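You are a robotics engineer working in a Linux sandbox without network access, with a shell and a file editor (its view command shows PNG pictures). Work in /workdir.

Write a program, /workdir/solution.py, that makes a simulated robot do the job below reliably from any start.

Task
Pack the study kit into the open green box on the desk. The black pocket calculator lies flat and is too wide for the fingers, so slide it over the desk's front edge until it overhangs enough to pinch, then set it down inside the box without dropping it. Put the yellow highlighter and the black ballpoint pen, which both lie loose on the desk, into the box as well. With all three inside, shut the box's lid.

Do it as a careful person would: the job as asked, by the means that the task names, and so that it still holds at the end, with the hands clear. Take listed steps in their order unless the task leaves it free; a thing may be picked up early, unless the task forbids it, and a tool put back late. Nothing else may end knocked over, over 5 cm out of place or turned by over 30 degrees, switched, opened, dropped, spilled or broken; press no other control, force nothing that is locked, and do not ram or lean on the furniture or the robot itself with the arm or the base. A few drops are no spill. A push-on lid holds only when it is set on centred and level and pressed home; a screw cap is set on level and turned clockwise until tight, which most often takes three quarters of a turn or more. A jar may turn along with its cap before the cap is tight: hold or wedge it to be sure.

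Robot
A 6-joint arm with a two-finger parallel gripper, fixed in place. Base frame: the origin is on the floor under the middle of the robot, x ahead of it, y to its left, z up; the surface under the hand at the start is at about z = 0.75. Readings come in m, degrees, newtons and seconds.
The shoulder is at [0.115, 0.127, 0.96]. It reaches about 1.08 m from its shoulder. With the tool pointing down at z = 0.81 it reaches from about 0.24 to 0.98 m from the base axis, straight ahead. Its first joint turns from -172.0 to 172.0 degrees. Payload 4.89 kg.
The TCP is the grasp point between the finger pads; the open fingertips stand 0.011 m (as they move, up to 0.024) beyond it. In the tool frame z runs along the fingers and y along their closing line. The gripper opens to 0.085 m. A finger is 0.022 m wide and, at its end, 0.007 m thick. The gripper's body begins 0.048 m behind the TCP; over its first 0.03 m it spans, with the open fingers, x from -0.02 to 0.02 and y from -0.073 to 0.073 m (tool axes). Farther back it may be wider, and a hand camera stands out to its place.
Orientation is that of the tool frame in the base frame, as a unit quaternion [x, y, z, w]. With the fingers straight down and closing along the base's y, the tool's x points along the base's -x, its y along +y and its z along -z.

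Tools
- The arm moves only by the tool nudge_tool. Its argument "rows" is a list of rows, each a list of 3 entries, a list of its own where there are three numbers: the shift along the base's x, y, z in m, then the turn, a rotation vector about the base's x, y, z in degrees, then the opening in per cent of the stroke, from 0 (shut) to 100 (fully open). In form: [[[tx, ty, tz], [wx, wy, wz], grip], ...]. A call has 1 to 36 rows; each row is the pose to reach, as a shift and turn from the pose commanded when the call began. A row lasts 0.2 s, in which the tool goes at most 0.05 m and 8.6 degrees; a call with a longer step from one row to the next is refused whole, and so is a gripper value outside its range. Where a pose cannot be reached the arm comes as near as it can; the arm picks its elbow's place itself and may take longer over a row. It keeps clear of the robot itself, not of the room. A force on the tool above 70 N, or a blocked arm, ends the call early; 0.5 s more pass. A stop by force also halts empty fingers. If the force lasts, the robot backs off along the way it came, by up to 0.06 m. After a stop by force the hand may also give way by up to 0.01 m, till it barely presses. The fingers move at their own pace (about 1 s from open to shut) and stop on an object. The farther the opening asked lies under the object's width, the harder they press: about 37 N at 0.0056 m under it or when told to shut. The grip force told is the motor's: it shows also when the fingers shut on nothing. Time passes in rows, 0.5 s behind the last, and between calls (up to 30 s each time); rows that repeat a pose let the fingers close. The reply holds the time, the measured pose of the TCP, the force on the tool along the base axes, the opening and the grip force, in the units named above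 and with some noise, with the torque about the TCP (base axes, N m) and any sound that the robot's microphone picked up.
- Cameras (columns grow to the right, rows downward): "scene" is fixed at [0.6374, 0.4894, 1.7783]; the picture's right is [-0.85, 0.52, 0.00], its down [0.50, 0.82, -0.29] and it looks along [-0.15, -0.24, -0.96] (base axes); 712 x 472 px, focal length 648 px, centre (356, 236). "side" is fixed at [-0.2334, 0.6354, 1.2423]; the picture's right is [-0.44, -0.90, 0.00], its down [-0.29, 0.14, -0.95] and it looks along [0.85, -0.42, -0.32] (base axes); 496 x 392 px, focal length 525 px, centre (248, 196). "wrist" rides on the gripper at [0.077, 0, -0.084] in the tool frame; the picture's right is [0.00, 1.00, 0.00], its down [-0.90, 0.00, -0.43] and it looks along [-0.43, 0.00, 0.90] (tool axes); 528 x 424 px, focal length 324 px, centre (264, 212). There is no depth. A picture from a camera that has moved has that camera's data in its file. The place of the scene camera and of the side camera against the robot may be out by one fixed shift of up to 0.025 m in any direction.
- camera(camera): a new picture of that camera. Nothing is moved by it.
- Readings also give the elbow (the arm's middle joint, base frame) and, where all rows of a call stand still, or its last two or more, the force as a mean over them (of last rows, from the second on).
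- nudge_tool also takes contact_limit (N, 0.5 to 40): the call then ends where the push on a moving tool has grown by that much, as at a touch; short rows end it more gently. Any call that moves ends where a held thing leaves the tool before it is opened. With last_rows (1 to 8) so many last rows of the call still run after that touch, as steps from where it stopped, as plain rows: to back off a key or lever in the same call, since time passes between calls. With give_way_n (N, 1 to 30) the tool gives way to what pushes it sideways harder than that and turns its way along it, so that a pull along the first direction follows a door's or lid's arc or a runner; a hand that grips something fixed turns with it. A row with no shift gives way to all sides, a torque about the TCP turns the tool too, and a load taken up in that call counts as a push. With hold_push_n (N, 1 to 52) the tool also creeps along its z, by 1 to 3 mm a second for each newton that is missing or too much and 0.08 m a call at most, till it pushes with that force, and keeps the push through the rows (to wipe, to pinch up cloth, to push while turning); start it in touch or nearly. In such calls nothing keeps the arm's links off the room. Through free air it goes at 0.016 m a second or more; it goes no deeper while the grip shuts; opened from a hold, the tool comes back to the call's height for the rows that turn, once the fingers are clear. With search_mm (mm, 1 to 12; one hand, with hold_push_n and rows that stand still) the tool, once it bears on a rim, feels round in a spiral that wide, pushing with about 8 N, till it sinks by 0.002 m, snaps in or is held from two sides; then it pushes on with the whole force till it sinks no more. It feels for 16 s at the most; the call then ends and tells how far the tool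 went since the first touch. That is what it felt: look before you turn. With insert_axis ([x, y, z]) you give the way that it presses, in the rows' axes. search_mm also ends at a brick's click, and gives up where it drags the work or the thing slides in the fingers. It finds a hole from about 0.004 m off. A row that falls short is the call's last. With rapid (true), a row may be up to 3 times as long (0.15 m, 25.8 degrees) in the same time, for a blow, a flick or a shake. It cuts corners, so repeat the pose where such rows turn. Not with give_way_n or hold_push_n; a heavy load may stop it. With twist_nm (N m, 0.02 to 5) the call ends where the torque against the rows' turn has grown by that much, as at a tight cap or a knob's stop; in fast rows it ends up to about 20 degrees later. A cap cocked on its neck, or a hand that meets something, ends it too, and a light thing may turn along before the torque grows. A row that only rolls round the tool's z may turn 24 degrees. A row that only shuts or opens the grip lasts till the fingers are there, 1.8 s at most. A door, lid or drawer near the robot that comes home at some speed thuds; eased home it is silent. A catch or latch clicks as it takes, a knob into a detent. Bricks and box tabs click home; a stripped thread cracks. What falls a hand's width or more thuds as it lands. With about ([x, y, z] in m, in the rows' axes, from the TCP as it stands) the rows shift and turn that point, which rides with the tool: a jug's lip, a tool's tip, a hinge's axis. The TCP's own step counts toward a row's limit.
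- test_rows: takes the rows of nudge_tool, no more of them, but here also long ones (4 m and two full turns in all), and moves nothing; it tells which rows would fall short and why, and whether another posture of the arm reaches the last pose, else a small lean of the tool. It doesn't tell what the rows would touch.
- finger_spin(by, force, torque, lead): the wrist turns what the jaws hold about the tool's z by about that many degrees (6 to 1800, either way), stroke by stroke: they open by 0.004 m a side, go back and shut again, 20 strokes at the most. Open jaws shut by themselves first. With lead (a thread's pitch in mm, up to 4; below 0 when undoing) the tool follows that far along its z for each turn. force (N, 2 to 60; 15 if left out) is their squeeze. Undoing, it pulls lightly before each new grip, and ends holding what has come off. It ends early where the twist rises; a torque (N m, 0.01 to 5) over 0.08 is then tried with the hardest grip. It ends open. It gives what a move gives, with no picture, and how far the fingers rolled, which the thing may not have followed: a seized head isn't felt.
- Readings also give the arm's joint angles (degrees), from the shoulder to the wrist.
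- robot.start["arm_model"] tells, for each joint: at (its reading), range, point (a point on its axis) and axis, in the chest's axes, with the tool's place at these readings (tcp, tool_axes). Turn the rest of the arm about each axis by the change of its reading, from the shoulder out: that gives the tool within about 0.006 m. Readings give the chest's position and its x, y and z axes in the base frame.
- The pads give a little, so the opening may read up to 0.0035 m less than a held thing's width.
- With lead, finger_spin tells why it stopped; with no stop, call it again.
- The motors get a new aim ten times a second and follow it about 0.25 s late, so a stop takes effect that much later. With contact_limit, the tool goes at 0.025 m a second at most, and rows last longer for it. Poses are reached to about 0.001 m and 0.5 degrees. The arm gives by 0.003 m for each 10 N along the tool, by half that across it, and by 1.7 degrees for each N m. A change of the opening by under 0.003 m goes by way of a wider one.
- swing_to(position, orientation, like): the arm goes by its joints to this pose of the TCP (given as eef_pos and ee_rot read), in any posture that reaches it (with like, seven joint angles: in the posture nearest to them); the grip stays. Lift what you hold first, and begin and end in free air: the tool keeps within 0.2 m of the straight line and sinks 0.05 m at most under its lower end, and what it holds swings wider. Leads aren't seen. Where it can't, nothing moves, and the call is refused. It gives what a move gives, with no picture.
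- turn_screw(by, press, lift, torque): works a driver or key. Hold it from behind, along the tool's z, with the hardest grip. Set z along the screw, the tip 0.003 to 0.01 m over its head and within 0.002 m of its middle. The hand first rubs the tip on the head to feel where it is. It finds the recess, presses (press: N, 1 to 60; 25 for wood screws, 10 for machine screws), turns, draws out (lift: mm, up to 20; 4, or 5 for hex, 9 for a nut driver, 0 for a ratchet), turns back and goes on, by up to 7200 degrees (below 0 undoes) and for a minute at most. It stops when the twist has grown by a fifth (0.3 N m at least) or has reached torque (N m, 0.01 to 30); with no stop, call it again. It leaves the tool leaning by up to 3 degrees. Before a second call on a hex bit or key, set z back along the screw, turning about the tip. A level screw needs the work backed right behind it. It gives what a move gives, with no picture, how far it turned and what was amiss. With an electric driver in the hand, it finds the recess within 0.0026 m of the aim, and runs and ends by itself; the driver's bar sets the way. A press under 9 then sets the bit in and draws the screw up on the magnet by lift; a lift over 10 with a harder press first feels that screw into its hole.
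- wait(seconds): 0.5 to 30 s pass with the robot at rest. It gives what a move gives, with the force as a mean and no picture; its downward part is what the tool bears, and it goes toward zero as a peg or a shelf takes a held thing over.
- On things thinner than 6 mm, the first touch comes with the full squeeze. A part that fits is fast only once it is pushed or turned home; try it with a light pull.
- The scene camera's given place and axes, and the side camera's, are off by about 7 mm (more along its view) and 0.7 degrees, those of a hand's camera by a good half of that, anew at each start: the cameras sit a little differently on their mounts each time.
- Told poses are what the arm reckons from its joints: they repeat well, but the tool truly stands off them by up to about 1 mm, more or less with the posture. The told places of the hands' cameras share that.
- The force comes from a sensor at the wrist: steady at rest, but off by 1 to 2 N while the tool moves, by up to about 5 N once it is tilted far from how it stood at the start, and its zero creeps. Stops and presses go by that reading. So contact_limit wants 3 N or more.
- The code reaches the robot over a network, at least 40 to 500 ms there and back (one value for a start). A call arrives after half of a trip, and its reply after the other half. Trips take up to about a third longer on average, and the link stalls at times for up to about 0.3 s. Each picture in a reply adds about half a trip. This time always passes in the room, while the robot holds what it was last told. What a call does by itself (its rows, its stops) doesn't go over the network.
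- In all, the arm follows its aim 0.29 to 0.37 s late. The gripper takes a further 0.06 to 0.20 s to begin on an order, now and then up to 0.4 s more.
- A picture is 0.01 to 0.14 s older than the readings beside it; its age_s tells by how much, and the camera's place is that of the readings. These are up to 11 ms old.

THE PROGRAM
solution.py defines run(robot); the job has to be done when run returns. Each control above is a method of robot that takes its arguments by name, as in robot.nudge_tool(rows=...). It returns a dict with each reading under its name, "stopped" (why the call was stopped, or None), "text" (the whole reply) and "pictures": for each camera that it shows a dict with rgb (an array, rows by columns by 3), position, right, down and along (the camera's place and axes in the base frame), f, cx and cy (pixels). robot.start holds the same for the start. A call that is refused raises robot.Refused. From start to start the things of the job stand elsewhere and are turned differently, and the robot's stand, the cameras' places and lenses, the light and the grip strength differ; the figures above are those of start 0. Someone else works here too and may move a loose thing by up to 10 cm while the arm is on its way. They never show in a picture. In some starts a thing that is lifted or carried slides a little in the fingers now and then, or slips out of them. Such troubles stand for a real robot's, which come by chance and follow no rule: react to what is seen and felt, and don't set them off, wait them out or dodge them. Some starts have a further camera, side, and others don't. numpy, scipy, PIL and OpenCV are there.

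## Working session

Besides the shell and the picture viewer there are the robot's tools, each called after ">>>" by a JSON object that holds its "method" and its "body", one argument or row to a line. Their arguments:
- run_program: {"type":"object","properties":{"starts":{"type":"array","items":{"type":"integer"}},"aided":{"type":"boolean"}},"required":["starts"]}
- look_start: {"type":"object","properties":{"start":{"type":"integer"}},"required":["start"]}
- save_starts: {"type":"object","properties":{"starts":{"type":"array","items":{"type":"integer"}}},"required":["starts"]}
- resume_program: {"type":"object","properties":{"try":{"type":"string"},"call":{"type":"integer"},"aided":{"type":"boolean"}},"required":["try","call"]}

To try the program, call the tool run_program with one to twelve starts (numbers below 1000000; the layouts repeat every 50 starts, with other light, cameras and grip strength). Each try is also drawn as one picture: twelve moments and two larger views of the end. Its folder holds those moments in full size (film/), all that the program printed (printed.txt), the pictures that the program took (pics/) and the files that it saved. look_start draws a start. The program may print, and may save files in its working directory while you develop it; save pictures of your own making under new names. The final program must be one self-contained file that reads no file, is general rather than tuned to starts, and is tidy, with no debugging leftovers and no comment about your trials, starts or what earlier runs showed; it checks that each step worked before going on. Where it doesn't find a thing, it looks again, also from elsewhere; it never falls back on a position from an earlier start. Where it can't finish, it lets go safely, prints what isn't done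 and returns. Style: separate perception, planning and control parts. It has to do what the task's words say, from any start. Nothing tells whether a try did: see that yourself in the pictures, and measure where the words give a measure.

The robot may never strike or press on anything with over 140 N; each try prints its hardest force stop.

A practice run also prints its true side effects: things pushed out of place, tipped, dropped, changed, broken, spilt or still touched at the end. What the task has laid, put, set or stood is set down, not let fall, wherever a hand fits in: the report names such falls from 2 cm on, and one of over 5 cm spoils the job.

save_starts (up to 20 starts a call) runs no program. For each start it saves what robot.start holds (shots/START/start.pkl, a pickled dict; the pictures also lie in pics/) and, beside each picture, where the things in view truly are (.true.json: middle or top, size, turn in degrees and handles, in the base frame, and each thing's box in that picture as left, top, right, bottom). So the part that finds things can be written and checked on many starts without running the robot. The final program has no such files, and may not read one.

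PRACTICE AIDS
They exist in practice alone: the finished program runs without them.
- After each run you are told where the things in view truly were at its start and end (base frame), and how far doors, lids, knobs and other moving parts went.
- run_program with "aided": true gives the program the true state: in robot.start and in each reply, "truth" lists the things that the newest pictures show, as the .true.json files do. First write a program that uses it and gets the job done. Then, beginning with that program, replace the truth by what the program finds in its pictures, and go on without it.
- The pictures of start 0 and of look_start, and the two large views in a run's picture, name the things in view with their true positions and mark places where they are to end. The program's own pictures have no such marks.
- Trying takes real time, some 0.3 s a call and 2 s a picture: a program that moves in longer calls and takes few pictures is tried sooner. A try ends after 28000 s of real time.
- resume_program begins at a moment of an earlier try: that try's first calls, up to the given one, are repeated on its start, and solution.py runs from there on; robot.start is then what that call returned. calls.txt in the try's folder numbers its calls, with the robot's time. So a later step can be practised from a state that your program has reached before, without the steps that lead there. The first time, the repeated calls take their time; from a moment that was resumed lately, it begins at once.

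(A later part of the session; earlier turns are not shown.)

>>> {"method": "run_program", "body": {
  "starts": [40,41,42,43,44,45,46,47,48,49]
}}

```text
start 40: the program ran to its end; ended at 283 s after 113 calls; force stops 0; side effects: none; picture: runs/018_start40/film.png
truly, at the start (base frame, m): calculator middle [0.556, 0.207, 0.756], turned 54.0 degrees; keepsake box top [0.605, 0.453, 0.753], turned 180.0 degrees; highlighter middle [0.645, 0.053, 0.757], turned -90.0 degrees; keepsake box middle [0.605, 0.453, 0.788], turned -90.0 degrees; ballpoint pen middle [0.653, -0.097, 0.754], turned -90.0 degrees; keepsake box lid middle [0.706, 0.453, 0.896], turned to 105.0 degrees (shut 0.0, open 105.0)
truly, at the end (base frame, m): calculator middle [0.633, 0.453, 0.76], turned 0.0 degrees; highlighter middle [0.639, 0.45, 0.773], turned 0.0 degrees; keepsake box middle [0.608, 0.453, 0.788], turned -90.0 degrees; ballpoint pen middle [0.611, 0.452, 0.77], turned 0.0 degrees; keepsake box lid middle [0.608, 0.453, 0.833], turned to -0.0 degrees (shut 0.0, open 105.0); lid middle [0.766, 0.655, 0.923], turned -90.0 degrees; lamp head middle [0.86, 0.596, 1.206], turned to 0.0 degrees (shut 0.0, open 60.0); water bottle middle [0.766, 0.655, 0.839], turned -90.0 degrees; lid middle [0.768, 0.745, 0.92], turned -90.0 degrees; enter key middle [0.842, 0.532, 0.774], slid to -0.0 (shut 0.0, open 0.003); snack pouch middle [0.608, 0.837, 1.128], turned 0.0 degrees; glue bottle middle [0.52, 0.835, 1.108], turned 0.0 degrees; laptop middle [0.86, 0.258, 0.821], turned -90.0 degrees; lid middle [0.52, 0.835, 1.161], turned 0.0 degrees; flask middle [0.768, 0.745, 0.841], turned -90.0 degrees; laptop stand middle [0.855, 0.258, 0.797], turned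 -90.0 degrees
truly, parts that move: keepsake box lid turns from 0 (shut) to 105 (open) degrees: 105 at the start, -0 to 105 on the way, -0 at the end; lamp head turns from 0 (shut) to 60 (open) degrees: 0 at the start, 0 to 0 on the way, 0 at the end; laptop lid turns from 0 (shut) to 114 (open) degrees: 114 at the start, 114 to 114 on the way, 114 at the end; enter key slides from 0 (shut) to 3 (open) mm: -0 at the start, -0 to -0 on the way, -0 at the end; laptop power button slides from 0 (shut) to 2 (open) mm: -0 at the start, -0 to -0 on the way, -0 at the end; left mouse button slides from 0 (shut) to 1 (open) mm: -0 at the start, -0 to -0 on the way, -0 at the end; space key slides from 0 (shut) to 3 (open) mm: -0 at the start, -0 to -0 on the way, -0 at the end; desk drawer slides from 0 (shut) to 320 (open) mm: 0 at the start, 0 to 0 on the way, 0 at the end
The calculator, the highlighter and the pen are in the box, and its lid is shut.

start 41: the program ran to its end; ended at 271 s after 113 calls; force stops 0; side effects: none; picture: runs/018_start41/film.png
truly, at the start (base frame, m): calculator middle [0.555, 0.228, 0.756], turned 29.0 degrees; keepsake box top [0.605, 0.453, 0.753], turned 180.0 degrees; highlighter middle [0.645, 0.053, 0.757], turned -90.0 degrees; keepsake box middle [0.605, 0.453, 0.788], turned -90.0 degrees; ballpoint pen middle [0.652, -0.097, 0.754], turned -90.0 degrees; keepsake box lid middle [0.706, 0.453, 0.896], turned to 105.0 degrees (shut 0.0, open 105.0)
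truly, at the end (base frame, m): calculator middle [0.633, 0.451, 0.76], turned 0.0 degrees; highlighter middle [0.637, 0.45, 0.773], turned 0.0 degrees; keepsake box middle [0.607, 0.453, 0.788], turned -90.0 degrees; ballpoint pen middle [0.609, 0.452, 0.77], turned 0.0 degrees; keepsake box lid middle [0.607, 0.453, 0.833], turned to -0.0 degrees (shut 0.0, open 105.0); lamp head middle [0.86, 0.595, 1.206], turned to 0.0 degrees (shut 0.0, open 60.0); water bottle middle [0.766, 0.655, 0.839], turned -90.0 degrees; lid middle [0.768, 0.745, 0.92], turned -90.0 degrees; enter key middle [0.842, 0.532, 0.774], slid to -0.0 (shut 0.0, open 0.003); snack pouch middle [0.608, 0.837, 1.128], turned 0.0 degrees; glue bottle middle [0.52, 0.835, 1.108], turned 0.0 degrees; laptop middle [0.861, 0.258, 0.821], turned -90.0 degrees; flask middle [0.768, 0.745, 0.841], turned -90.0 degrees; laptop stand middle [0.855, 0.258, 0.797], turned -90.0 degrees; laptop lid middle [0.982, 0.258, 0.991], turned to 114.0 degrees (shut 0.0, open 114.0)
truly, parts that move: keepsake box lid turns from 0 (shut) to 105 (open) degrees: 105 at the start, -0 to 105 on the way, -0 at the end; lamp head turns from 0 (shut) to 60 (open) degrees: 0 at the start, 0 to 0 on the way, 0 at the end; laptop lid turns from 0 (shut) to 114 (open) degrees: 114 at the start, 114 to 114 on the way, 114 at the end; laptop power button slides from 0 (shut) to 2 (open) mm: -0 at the start, -0 to -0 on the way, -0 at the end; enter key slides from 0 (shut) to 3 (open) mm: -0 at the start, -0 to -0 on the way, -0 at the end; left mouse button slides from 0 (shut) to 1 (open) mm: -0 at the start, -0 to -0 on the way, -0 at the end; desk drawer slides from 0 (shut) to 320 (open) mm: 0 at the start, 0 to 0 on the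 way, 0 at the end; phone stand plate turns from 0 (shut) to 50 (open) degrees: -0 at the start, -0 to -0 on the way, -0 at the end
The calculator, the highlighter and the pen are in the box, and its lid is shut.

start 42: the program ran to its end; ended at 284 s after 112 calls; force stops 0; side effects: none; picture: runs/018_start42/film.png
truly, at the start (base frame, m): calculator middle [0.574, 0.17, 0.756], turned -103.0 degrees; keepsake box top [0.605, 0.403, 0.753], turned 180.0 degrees; highlighter middle [0.645, 0.003, 0.757], turned -90.0 degrees; keepsake box middle [0.605, 0.403, 0.788], turned -90.0 degrees; ballpoint pen middle [0.652, -0.147, 0.754], turned -90.0 degrees; keepsake box lid middle [0.706, 0.403, 0.896], turned to 105.0 degrees (shut 0.0, open 105.0)
truly, at the end (base frame, m): calculator middle [0.633, 0.404, 0.76], turned -180.0 degrees; highlighter middle [0.641, 0.398, 0.773], turned 0.0 degrees; keepsake box middle [0.607, 0.403, 0.788], turned -90.0 degrees; ballpoint pen middle [0.61, 0.4, 0.77], turned 1.0 degrees; keepsake box lid middle [0.607, 0.403, 0.833], turned to -0.0 degrees (shut 0.0, open 105.0); lid middle [0.766, 0.605, 0.923], turned -90.0 degrees; lamp head middle [0.86, 0.545, 1.206], turned to 0.0 degrees (shut 0.0, open 60.0); water bottle middle [0.766, 0.605, 0.839], turned -90.0 degrees; lid middle [0.768, 0.695, 0.92], turned -90.0 degrees; enter key middle [0.842, 0.482, 0.774], slid to -0.0 (shut 0.0, open 0.003); snack pouch middle [0.608, 0.787, 1.128], turned 0.0 degrees; glue bottle middle [0.52, 0.785, 1.108], turned 0.0 degrees; laptop middle [0.861, 0.208, 0.821], turned -90.0 degrees; lid middle [0.52, 0.785, 1.161], turned 0.0 degrees; flask middle [0.768, 0.695, 0.841], turned -90.0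 degrees; laptop stand middle [0.855, 0.208, 0.797], turned -90.0 degrees
truly, parts that move: keepsake box lid turns from 0 (shut) to 105 (open) degrees: 105 at the start, -0 to 105 on the way, -0 at the end; lamp head turns from 0 (shut) to 60 (open) degrees: 0 at the start, 0 to 0 on the way, 0 at the end; laptop lid turns from 0 (shut) to 114 (open) degrees: 114 at the start, 114 to 114 on the way, 114 at the end; laptop power button slides from 0 (shut) to 2 (open) mm: -0 at the start, -0 to -0 on the way, -0 at the end; enter key slides from 0 (shut) to 3 (open) mm: -0 at the start, -0 to -0 on the way, -0 at the end; left mouse button slides from 0 (shut) to 1 (open) mm: -0 at the start, -0 to -0 on the way, -0 at the end; lamp button slides from 0 (shut) to 2 (open) mm: -0 at the start, -0 to -0 on the way, -0 at the end; desk drawer slides from 0 (shut) to 320 (open) mm: 0 at the start, 0 to 0 on the way, 0 at the end
The calculator, the highlighter and the pen are in the box, and its lid is shut.

start 43: the program ran to its end; ended at 277 s after 113 calls; force stops 0; side effects: none; picture: runs/018_start43/film.png
truly, at the start (base frame, m): calculator middle [0.594, 0.199, 0.756], turned -145.0 degrees; keepsake box top [0.605, 0.453, 0.753], turned 180.0 degrees; highlighter middle [0.645, 0.053, 0.757], turned -90.0 degrees; keepsake box middle [0.605, 0.453, 0.788], turned -90.0 degrees; ballpoint pen middle [0.653, -0.097, 0.754], turned -90.0 degrees; keepsake box lid middle [0.706, 0.453, 0.896], turned to 105.0 degrees (shut 0.0, open 105.0)
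truly, at the end (base frame, m): calculator middle [0.632, 0.453, 0.76], turned -179.0 degrees; highlighter middle [0.637, 0.45, 0.773], turned 1.0 degrees; keepsake box middle [0.606, 0.453, 0.788], turned -90.0 degrees; ballpoint pen middle [0.609, 0.451, 0.77], turned 1.0 degrees; keepsake box lid middle [0.606, 0.453, 0.833], turned to -0.0 degrees (shut 0.0, open 105.0); lamp head middle [0.86, 0.596, 1.206], turned to 0.0 degrees (shut 0.0, open 60.0); water bottle middle [0.766, 0.655, 0.839], turned -90.0 degrees; lid middle [0.768, 0.745, 0.92], turned -90.0 degrees; enter key middle [0.842, 0.532, 0.774], slid to -0.0 (shut 0.0, open 0.003); snack pouch middle [0.608, 0.837, 1.128], turned 0.0 degrees; glue bottle middle [0.52, 0.835, 1.108], turned 0.0 degrees; lid middle [0.52, 0.835, 1.161], turned 0.0 degrees; laptop middle [0.86, 0.258, 0.821], turned -90.0 degrees; flask middle [0.768, 0.745, 0.841], turned -90.0 degrees; laptop stand middle [0.855, 0.258, 0.797], turned -90.0 degrees; laptop lid middle [0.982, 0.258, 0.991], turned to 114.0 degrees (shut 0.0, open 114.0)
truly, parts that move: keepsake box lid turns from 0 (shut) to 105 (open) degrees: 105 at the start, -0 to 105 on the way, -0 at the end; lamp head turns from 0 (shut) to 60 (open) degrees: 0 at the start, 0 to 0 on the way, 0 at the end; laptop lid turns from 0 (shut) to 114 (open) degrees: 114 at the start, 114 to 114 on the way, 114 at the end; laptop power button slides from 0 (shut) to 2 (open) mm: -0 at the start, -0 to -0 on the way, -0 at the end; left mouse button slides from 0 (shut) to 1 (open) mm: -0 at the start, -0 to -0 on the way, -0 at the end; enter key slides from 0 (shut) to 3 (open) mm: -0 at the start, -0 to -0 on the way, -0 at the end; space key slides from 0 (shut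) to 3 (open) mm: -0 at the start, -0 to -0 on the way, -0 at the end; desk drawer slides from 0 (shut) to 320 (open) mm: 0 at the start, 0 to 0 on the way, 0 at the end
The calculator, the highlighter and the pen are in the box, and its lid is shut.

start 44: the program ran to its end; ended at 283 s after 113 calls; force stops 0; side effects: none; picture: runs/018_start44/film.png
truly, at the start (base frame, m): calculator middle [0.56, 0.266, 0.756], turned -98.0 degrees; keepsake box top [0.605, 0.503, 0.753], turned 180.0 degrees; highlighter middle [0.645, 0.103, 0.757], turned -90.0 degrees; keepsake box middle [0.605, 0.503, 0.788], turned -90.0 degrees; ballpoint pen middle [0.652, -0.047, 0.754], turned -90.0 degrees; keepsake box lid middle [0.706, 0.503, 0.896], turned to 105.0 degrees (shut 0.0, open 105.0); left mouse button middle [0.836, -0.082, 0.783], slid to -0.0 (shut 0.0, open 0.001); computer mouse middle [0.815, -0.1, 0.771], turned -76.0 degrees; fan rotor middle [0.524, -0.322, 0.838], turned to -0.0 degrees (shut 0.0, open 360.0)
truly, at the end (base frame, m): calculator middle [0.632, 0.505, 0.76], turned 180.0 degrees; highlighter middle [0.638, 0.501, 0.773], turned 0.0 degrees; keepsake box middle [0.607, 0.503, 0.788], turned -90.0 degrees; ballpoint pen middle [0.61, 0.502, 0.77], turned 0.0 degrees; keepsake box lid middle [0.607, 0.503, 0.833], turned to -0.0 degrees (shut 0.0, open 105.0); lid middle [0.766, 0.705, 0.923], turned -90.0 degrees; lamp head middle [0.86, 0.645, 1.206], turned to 0.0 degrees (shut 0.0, open 60.0); water bottle middle [0.766, 0.705, 0.839], turned -90.0 degrees; lid middle [0.768, 0.795, 0.92], turned -90.0 degrees; enter key middle [0.842, 0.582, 0.774], slid to -0.0 (shut 0.0, open 0.003); snack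 pouch middle [0.608, 0.887, 1.128], turned 0.0 degrees; glue bottle middle [0.52, 0.885, 1.108], turned 0.0 degrees; lid middle [0.52, 0.885, 1.161], turned 0.0 degrees; laptop middle [0.861, 0.308, 0.821], turned -90.0 degrees; flask middle [0.768, 0.795, 0.841], turned -90.0 degrees; laptop stand middle [0.855, 0.308, 0.797], turned -90.0 degrees
truly, parts that move: keepsake box lid turns from 0 (shut) to 105 (open) degrees: 105 at the start, -0 to 105 on the way, -0 at the end; left mouse button slides from 0 (shut) to 1 (open) mm: -0 at the start, -0 to -0 on the way, -0 at the end; fan rotor turns from 0 (shut) to 360 (open) degrees: -0 at the start, -0 to -0 on the way, -0 at the end; lamp head turns from 0 (shut) to 60 (open) degrees: 0 at the start, 0 to 0 on the way, 0 at the end; laptop lid turns from 0 (shut) to 114 (open) degrees: 114 at the start, 114 to 114 on the way, 114 at the end; laptop power button slides from 0 (shut) to 2 (open) mm: -0 at the start, -0 to -0 on the way, -0 at the end; enter key slides from 0 (shut) to 3 (open) mm: -0 at the start, -0 to -0 on the way, -0 at the end; desk drawer slides from 0 (shut) to 320 (open) mm: 0 at the start, 0 to 0 on the way, 0 at the end
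The calculator, the highlighter and the pen are in the box, and its lid is shut.

start 45: the program ran to its end; ended at 269 s after 101 calls; force stops 0; side effects: none; picture: runs/018_start45/film.png
truly, at the start (base frame, m): calculator middle [0.512, 0.19, 0.756], turned 4.0 degrees; keepsake box top [0.555, 0.417, 0.753], turned 175.0 degrees; highlighter middle [0.595, 0.053, 0.757], turned -90.0 degrees; keepsake box middle [0.555, 0.417, 0.788], turned -95.0 degrees; ballpoint pen middle [0.602, -0.097, 0.754], turned -90.0 degrees; keepsake box lid middle [0.656, 0.408, 0.896], turned to 105.0 degrees (shut 0.0, open 105.0); fan rotor middle [0.474, -0.372, 0.838], turned to -0.0 degrees (shut 0.0, open 360.0); desk fan middle [0.477, -0.372, 0.809], turned -90.0 degrees; left mouse button middle [0.786, -0.132, 0.783], slid to -0.0 (shut 0.0, open 0.001); computer mouse middle [0.765, -0.15, 0.771], turned -76.0 degrees; phone stand plate middle [0.867, -0.245, 0.841], turned to -0.0 degrees (shut 0.0, open 50.0)
truly, at the end (base frame, m): calculator middle [0.581, 0.414, 0.76], turned -7.0 degrees; highlighter middle [0.587, 0.411, 0.773], turned -5.0 degrees; keepsake box middle [0.557, 0.417, 0.788], turned -95.0 degrees; ballpoint pen middle [0.559, 0.414, 0.77], turned -5.0 degrees; keepsake box lid middle [0.557, 0.417, 0.833], turned to -0.0 degrees (shut 0.0, open 105.0); lid middle [0.716, 0.655, 0.923], turned -90.0 degrees; lamp head middle [0.81, 0.596, 1.206], turned to 0.0 degrees (shut 0.0, open 60.0); water bottle middle [0.716, 0.655, 0.839], turned -90.0 degrees; laptop middle [0.811, 0.258, 0.821], turned -90.0 degrees; lid middle [0.718, 0.745, 0.92], turned -90.0 degrees; enter key middle [0.792, 0.532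, 0.774], slid to -0.0 (shut 0.0, open 0.003); laptop stand middle [0.805, 0.258, 0.797], turned -90.0 degrees; laptop lid middle [0.932, 0.258, 0.991], turned to 114.0 degrees (shut 0.0, open 114.0); snack pouch middle [0.558, 0.837, 1.128], turned 0.0 degrees; glue bottle middle [0.47, 0.835, 1.108], turned 0.0 degrees; flask middle [0.718, 0.745, 0.841], turned -90.0 degrees
truly, parts that move: keepsake box lid turns from 0 (shut) to 105 (open) degrees: 105 at the start, -0 to 105 on the way, -0 at the end; fan rotor turns from 0 (shut) to 360 (open) degrees: -0 at the start, -0 to -0 on the way, -0 at the end; left mouse button slides from 0 (shut) to 1 (open) mm: -0 at the start, -0 to -0 on the way, -0 at the end; phone stand plate turns from 0 (shut) to 50 (open) degrees: -0 at the start, -0 to -0 on the way, -0 at the end; lamp head turns from 0 (shut) to 60 (open) degrees: 0 at the start, 0 to 0 on the way, 0 at the end; laptop lid turns from 0 (shut) to 114 (open) degrees: 114 at the start, 114 to 114 on the way, 114 at the end; laptop power button slides from 0 (shut) to 2 (open) mm: -0 at the start, -0 to -0 on the way, -0 at the end; enter key slides from 0 (shut) to 3 (open) mm: -0 at the start, -0 to -0 on the way, -0 at the end
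The calculator, the highlighter and the pen are in the box, and its lid is shut.

start 46: the program ran to its end; ended at 297 s after 120 calls; force stops 0; side effects: none; picture: runs/018_start46/film.png
truly, at the start (base frame, m): calculator middle [0.563, 0.26, 0.756], turned 163.0 degrees; keepsake box top [0.605, 0.503, 0.753], turned 180.0 degrees; highlighter middle [0.645, 0.103, 0.757], turned -90.0 degrees; keepsake box middle [0.605, 0.503, 0.788], turned -90.0 degrees; ballpoint pen middle [0.653, -0.047, 0.754], turned -90.0 degrees; keepsake box lid middle [0.706, 0.503, 0.896], turned to 105.0 degrees (shut 0.0, open 105.0)
truly, at the end (base frame, m): calculator middle [0.632, 0.504, 0.76], turned -180.0 degrees; highlighter middle [0.638, 0.499, 0.773], turned 0.0 degrees; keepsake box middle [0.608, 0.503, 0.788], turned -90.0 degrees; ballpoint pen middle [0.61, 0.5, 0.77], turned 0.0 degrees; keepsake box lid middle [0.608, 0.503, 0.833], turned to -0.0 degrees (shut 0.0, open 105.0); lid middle [0.766, 0.705, 0.923], turned -90.0 degrees; lamp head middle [0.86, 0.646, 1.206], turned to 0.0 degrees (shut 0.0, open 60.0); water bottle middle [0.766, 0.705, 0.839], turned -90.0 degrees; lid middle [0.768, 0.795, 0.92], turned -90.0 degrees; enter key middle [0.842, 0.582, 0.774], slid to -0.0 (shut 0.0, open 0.003); snack pouch middle [0.608, 0.887, 1.128], turned 0.0 degrees; glue bottle middle [0.52, 0.885, 1.108], turned 0.0 degrees; lid middle [0.52, 0.885, 1.161], turned 0.0 degrees; laptop middle [0.86, 0.308, 0.821], turned -90.0 degrees; flask middle [0.768, 0.795, 0.841], turned -90.0 degrees; laptop stand middle [0.855, 0.308, 0.797], turned -90.0 degrees
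truly, parts that move: keepsake box lid turns from 0 (shut) to 105 (open) degrees: 105 at the start, -0 to 105 on the way, -0 at the end; lamp head turns from 0 (shut) to 60 (open) degrees: 0 at the start, 0 to 0 on the way, 0 at the end; laptop lid turns from 0 (shut) to 114 (open) degrees: 114 at the start, 114 to 114 on the way, 114 at the end; laptop power button slides from 0 (shut) to 2 (open) mm: -0 at the start, -0 to -0 on the way, -0 at the end; enter key slides from 0 (shut) to 3 (open) mm: -0 at the start, -0 to -0 on the way, -0 at the end; left mouse button slides from 0 (shut) to 1 (open) mm: -0 at the start, -0 to -0 on the way, -0 at the end; desk drawer slides from 0 (shut) to 320 (open) mm: 0 at the start, 0 to 0 on the way, 0 at the end; fan rotor turns from 0 (shut) to 360 (open) degrees: -0 at the start, -0 to -0 on the way, -0 at the end
The calculator, the highlighter and the pen are in the box, and its lid is shut.

start 47: the program ran to its end; ended at 281 s after 116 calls; force stops 0; side effects: none; picture: runs/018_start47/film.png
truly, at the start (base frame, m): calculator middle [0.557, 0.276, 0.756], turned 165.0 degrees; keepsake box top [0.605, 0.503, 0.753], turned 180.0 degrees; highlighter middle [0.645, 0.103, 0.757], turned -90.0 degrees; keepsake box middle [0.605, 0.503, 0.788], turned -90.0 degrees; ballpoint pen middle [0.653, -0.047, 0.754], turned -90.0 degrees; keepsake box lid middle [0.706, 0.503, 0.896], turned to 105.0 degrees (shut 0.0, open 105.0); laptop middle [0.861, 0.308, 0.821], turned -90.0 degrees
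truly, at the end (base frame, m): calculator middle [0.633, 0.504, 0.76], turned 180.0 degrees; highlighter middle [0.64, 0.5, 0.773], turned -1.0 degrees; keepsake box middle [0.608, 0.503, 0.788], turned -90.0 degrees; ballpoint pen middle [0.61, 0.501, 0.77], turned 0.0 degrees; keepsake box lid middle [0.608, 0.503, 0.833], turned to -0.0 degrees (shut 0.0, open 105.0); lid middle [0.766, 0.705, 0.923], turned -90.0 degrees; lamp head middle [0.86, 0.646, 1.206], turned to 0.0 degrees (shut 0.0, open 60.0); water bottle middle [0.766, 0.705, 0.839], turned -90.0 degrees; lid middle [0.768, 0.795, 0.92], turned -90.0 degrees; enter key middle [0.842, 0.582, 0.774], slid to -0.0 (shut 0.0, open 0.003); snack pouch middle [0.608, 0.887, 1.128], turned 0.0 degrees; glue bottle middle [0.52, 0.885, 1.108], turned 0.0 degrees; laptop middle [0.86, 0.308, 0.821], turned -90.0 degrees; flask middle [0.768, 0.795, 0.841], turned -90.0 degrees; laptop stand middle [0.855, 0.308, 0.797], turned -90.0 degrees; laptop lid middle [0.982, 0.308, 0.991], turned to 114.0 degrees (shut 0.0, open 114.0)
truly, parts that move: keepsake box lid turns from 0 (shut) to 105 (open) degrees: 105 at the start, -0 to 105 on the way, -0 at the end; lamp head turns from 0 (shut) to 60 (open) degrees: 0 at the start, 0 to 0 on the way, 0 at the end; laptop lid turns from 0 (shut) to 114 (open) degrees: 114 at the start, 114 to 114 on the way, 114 at the end; enter key slides from 0 (shut) to 3 (open) mm: -0 at the start, -0 to -0 on the way, -0 at the end; laptop power button slides from 0 (shut) to 2 (open) mm: -0 at the start, -0 to -0 on the way, -0 at the end; left mouse button slides from 0 (shut) to 1 (open) mm: -0 at the start, -0 to -0 on the way, -0 at the end; lamp button slides from 0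 (shut) to 2 (open) mm: -0 at the start, -0 to -0 on the way, -0 at the end; desk drawer slides from 0 (shut) to 320 (open) mm: 0 at the start, 0 to 0 on the way, 0 at the end
The calculator, the highlighter and the pen are in the box, and its lid is shut.

start 48: the program ran to its end; ended at 271 s after 113 calls; force stops 0; side effects: none; picture: runs/018_start48/film.png
truly, at the start (base frame, m): calculator middle [0.556, 0.265, 0.756], turned -46.0 degrees; keepsake box top [0.605, 0.503, 0.753], turned 180.0 degrees; highlighter middle [0.645, 0.103, 0.757], turned -90.0 degrees; keepsake box middle [0.605, 0.503, 0.788], turned -90.0 degrees; ballpoint pen middle [0.653, -0.047, 0.754], turned -90.0 degrees; keepsake box lid middle [0.706, 0.503, 0.896], turned to 105.0 degrees (shut 0.0, open 105.0); fan rotor middle [0.524, -0.322, 0.838], turned to -0.0 degrees (shut 0.0, open 360.0); desk fan middle [0.527, -0.322, 0.809], turned -90.0 degrees
truly, at the end (base frame, m): calculator middle [0.632, 0.503, 0.76], turned 1.0 degrees; highlighter middle [0.64, 0.5, 0.773], turned 0.0 degrees; keepsake box middle [0.606, 0.503, 0.788], turned -90.0 degrees; ballpoint pen middle [0.61, 0.5, 0.77], turned 1.0 degrees; keepsake box lid middle [0.606, 0.503, 0.833], turned to -0.0 degrees (shut 0.0, open 105.0); lamp head middle [0.86, 0.646, 1.206], turned to 0.0 degrees (shut 0.0, open 60.0); water bottle middle [0.766, 0.705, 0.839], turned -90.0 degrees; enter key middle [0.842, 0.582, 0.774], slid to -0.0 (shut 0.0, open 0.003); glue bottle middle [0.52, 0.885, 1.108], turned 0.0 degrees; laptop middle [0.86, 0.308, 0.821], turned -90.0 degrees; flask middle [0.768, 0.795, 0.841], turned -90.0 degrees; laptop stand middle [0.855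, 0.308, 0.797], turned -90.0 degrees; laptop lid middle [0.982, 0.308, 0.991], turned to 114.0 degrees (shut 0.0, open 114.0)
truly, parts that move: keepsake box lid turns from 0 (shut) to 105 (open) degrees: 105 at the start, -0 to 105 on the way, -0 at the end; fan rotor turns from 0 (shut) to 360 (open) degrees: -0 at the start, -0 to -0 on the way, -0 at the end; lamp head turns from 0 (shut) to 60 (open) degrees: 0 at the start, 0 to 0 on the way, 0 at the end; laptop lid turns from 0 (shut) to 114 (open) degrees: 114 at the start, 114 to 114 on the way, 114 at the end; enter key slides from 0 (shut) to 3 (open) mm: -0 at the start, -0 to -0 on the way, -0 at the end; laptop power button slides from 0 (shut) to 2 (open) mm: -0 at the start, -0 to -0 on the way, -0 at the end; left mouse button slides from 0 (shut) to 1 (open) mm: -0 at the start, -0 to -0 on the way, -0 at the end; space key slides from 0 (shut) to 3 (open) mm: -0 at the start, -0 to -0 on the way, -0 at the end
The calculator, the highlighter and the pen are in the box, and its lid is shut.

start 49: the program ran to its end; ended at 296 s after 121 calls; force stops 0; side effects: none; picture: runs/018_start49/film.png
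truly, at the start (base frame, m): calculator middle [0.575, 0.203, 0.756], turned -90.0 degrees; keepsake box top [0.594, 0.38, 0.753], turned 171.0 degrees; highlighter middle [0.645, 0.053, 0.757], turned -90.0 degrees; keepsake box middle [0.594, 0.38, 0.788], turned -99.0 degrees; ballpoint pen middle [0.653, -0.097, 0.754], turned -90.0 degrees; keepsake box lid middle [0.694, 0.364, 0.896], turned to 105.0 degrees (shut 0.0, open 105.0); fan rotor middle [0.524, -0.372, 0.838], turned to -0.0 degrees (shut 0.0, open 360.0)
truly, at the end (base frame, m): calculator middle [0.621, 0.375, 0.76], turned -7.0 degrees; highlighter middle [0.628, 0.371, 0.773], turned -9.0 degrees; keepsake box middle [0.596, 0.38, 0.788], turned -99.0 degrees; ballpoint pen middle [0.599, 0.378, 0.77], turned -9.0 degrees; keepsake box lid middle [0.596, 0.38, 0.833], turned to -0.0 degrees (shut 0.0, open 105.0); lid middle [0.766, 0.655, 0.923], turned -90.0 degrees; lamp head middle [0.86, 0.596, 1.206], turned to 0.0 degrees (shut 0.0, open 60.0); laptop middle [0.86, 0.258, 0.821], turned -90.0 degrees; water bottle middle [0.766, 0.655, 0.839], turned -90.0 degrees; laptop stand middle [0.855, 0.258, 0.797], turned -90.0 degrees; laptop lid middle [0.982, 0.258, 0.991], turned to 114.0 degrees (shut 0.0, open 114.0); lid middle [0.768, 0.745, 0.92], turned -90.0 degrees
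truly, parts that move: keepsake box lid turns from 0 (shut) to 105 (open) degrees: 105 at the start, -0 to 105 on the way, -0 at the end; fan rotor turns from 0 (shut) to 360 (open) degrees: -0 at the start, -0 to -0 on the way, -0 at the end; lamp head turns from 0 (shut) to 60 (open) degrees: 0 at the start, 0 to 0 on the way, 0 at the end; laptop lid turns from 0 (shut) to 114 (open) degrees: 114 at the start, 114 to 114 on the way, 114 at the end; laptop power button slides from 0 (shut) to 2 (open) mm: -0 at the start, -0 to -0 on the way, -0 at the end; enter key slides from 0 (shut) to 3 (open) mm: -0 at the start, -0 to -0 on the way, -0 at the end; left mouse button slides from 0 (shut) to 1 (open) mm: -0 at the start, -0 to -0 on the way, -0 at the end; space key slides from 0 (shut) to 3 (open) mm: -0 at the start, -0 to -0 on the way, -0 at the end
The calculator, the highlighter and the pen are in the box, and its lid is shut.
```

View /workdir/runs/018_start49/film.png

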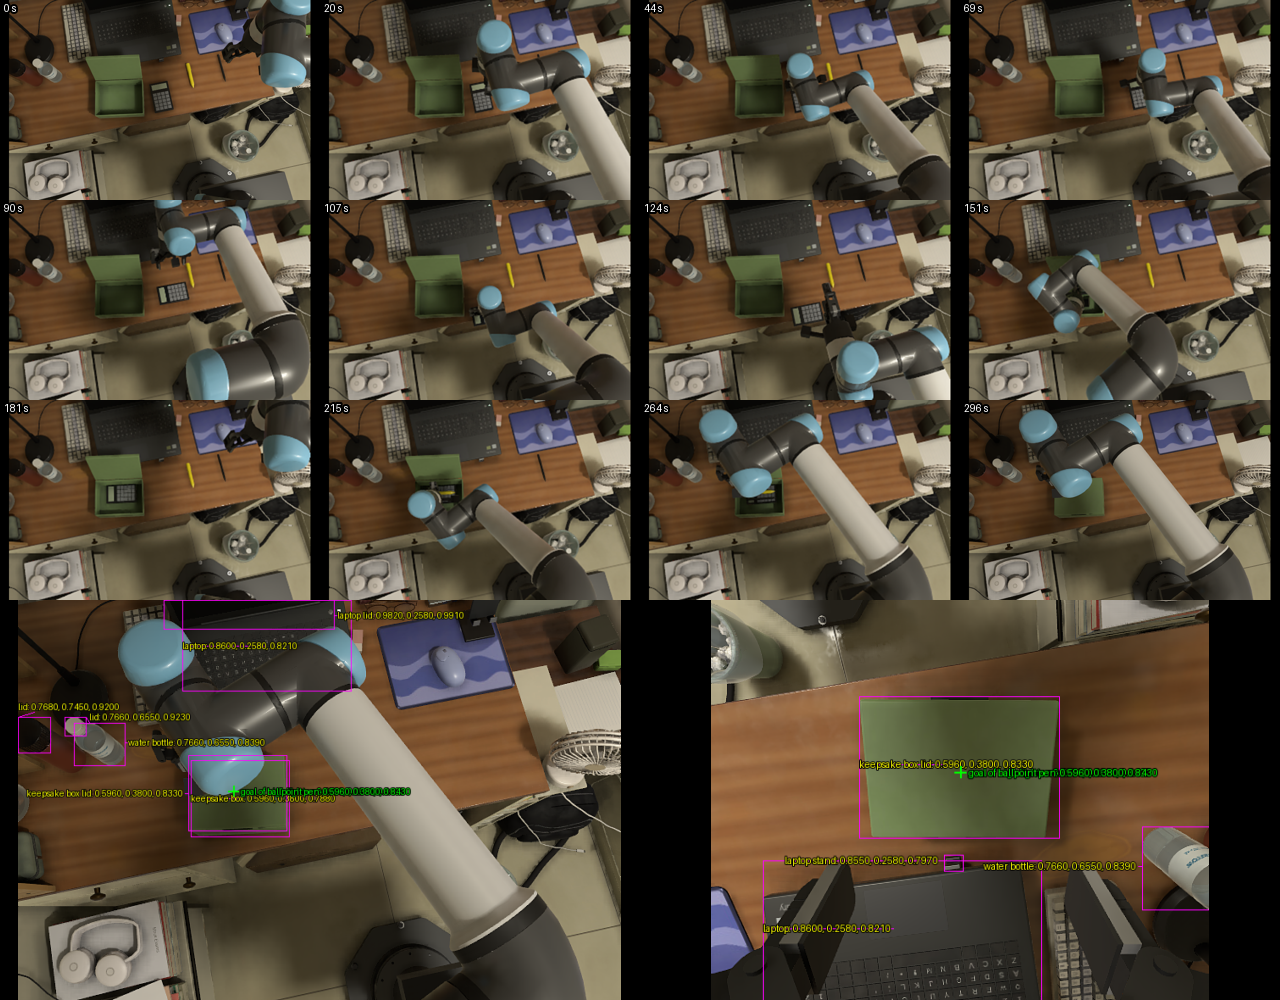

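View /workdir/runs/018_start45/film.png

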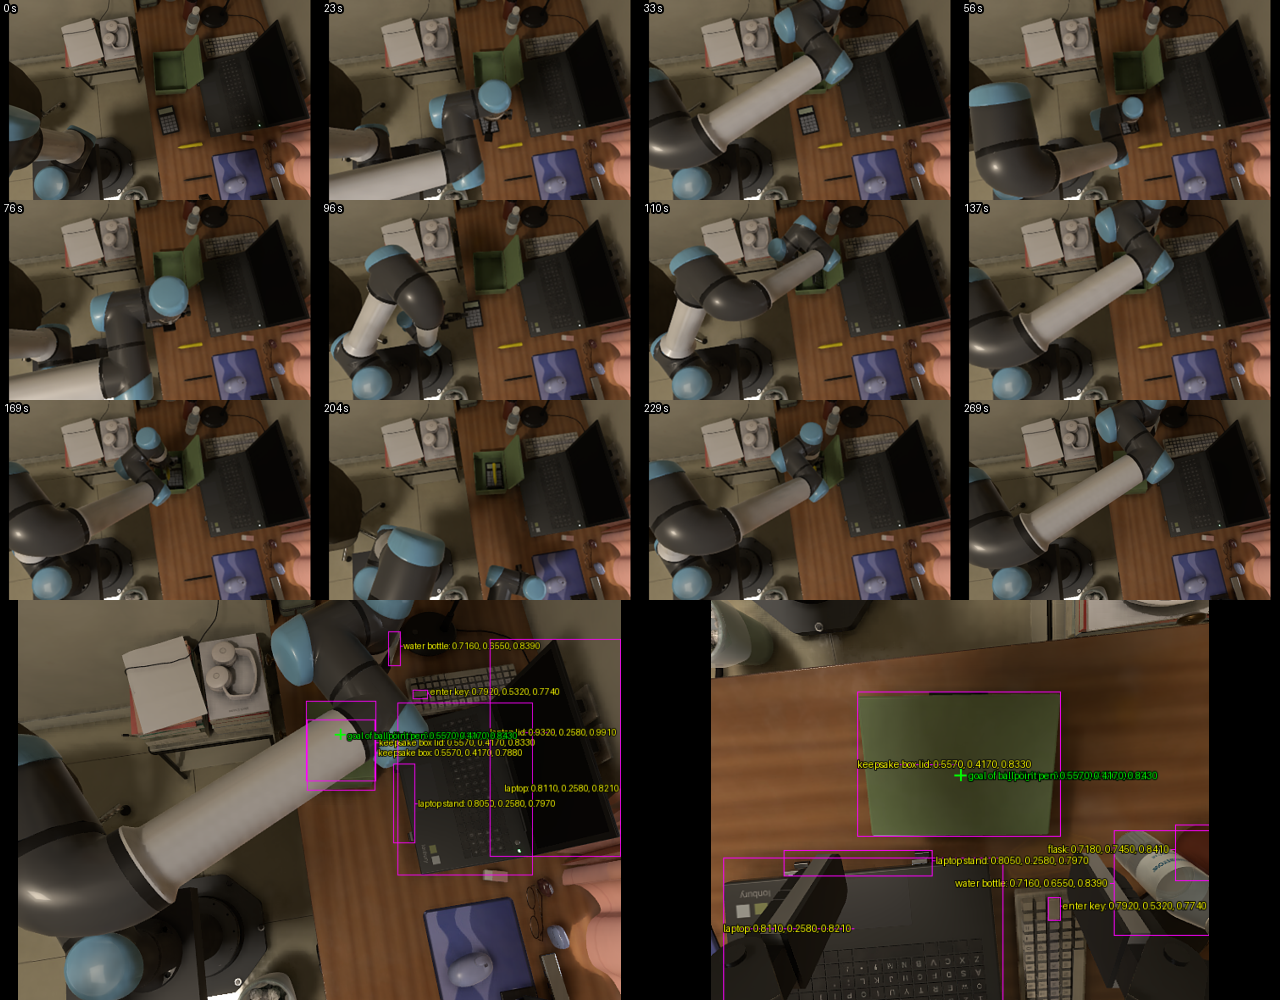

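```bash
cd /workdir && for d in runs/018_*; do echo "== $d"; cat $d/printed.txt; grep -ic thud $d/calls.txt; done; head -20 runs/018_start45/calls.txt
```

```text
== runs/018_start40
The calculator, the highlighter and the pen are in the box, and its lid is shut.
0
== runs/018_start41
The calculator, the highlighter and the pen are in the box, and its lid is shut.
0
== runs/018_start42
The calculator, the highlighter and the pen are in the box, and its lid is shut.
0
== runs/018_start43
The calculator, the highlighter and the pen are in the box, and its lid is shut.
0
== runs/018_start44
The calculator, the highlighter and the pen are in the box, and its lid is shut.
0
== runs/018_start45
The calculator, the highlighter and the pen are in the box, and its lid is shut.
0
== runs/018_start46
The calculator, the highlighter and the pen are in the box, and its lid is shut.
0
== runs/018_start47
The calculator, the highlighter and the pen are in the box, and its lid is shut.
0
== runs/018_start48
The calculator, the highlighter and the pen are in the box, and its lid is shut.
0
== runs/018_start49
The calculator, the highlighter and the pen are in the box, and its lid is shut.
0
1 4.8 s nudge_tool
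2 5.1 s camera
3 9.4 s nudge_tool
4 9.7 s camera
5 15.6 s nudge_tool
6 15.8 s camera
7 22.6 s nudge_tool
8 22.9 s camera
9 27.6 s nudge_tool
10 27.8 s camera
11 32.7 s nudge_tool
12 33.0 s camera
13 36.4 s nudge_tool
14 36.7 s camera
15 43.7 s nudge_tool
16 44.0 s camera
17 47.6 s nudge_tool
18 49.9 s nudge_tool
19 52.9 s nudge_tool
20 53.1 s camera
```

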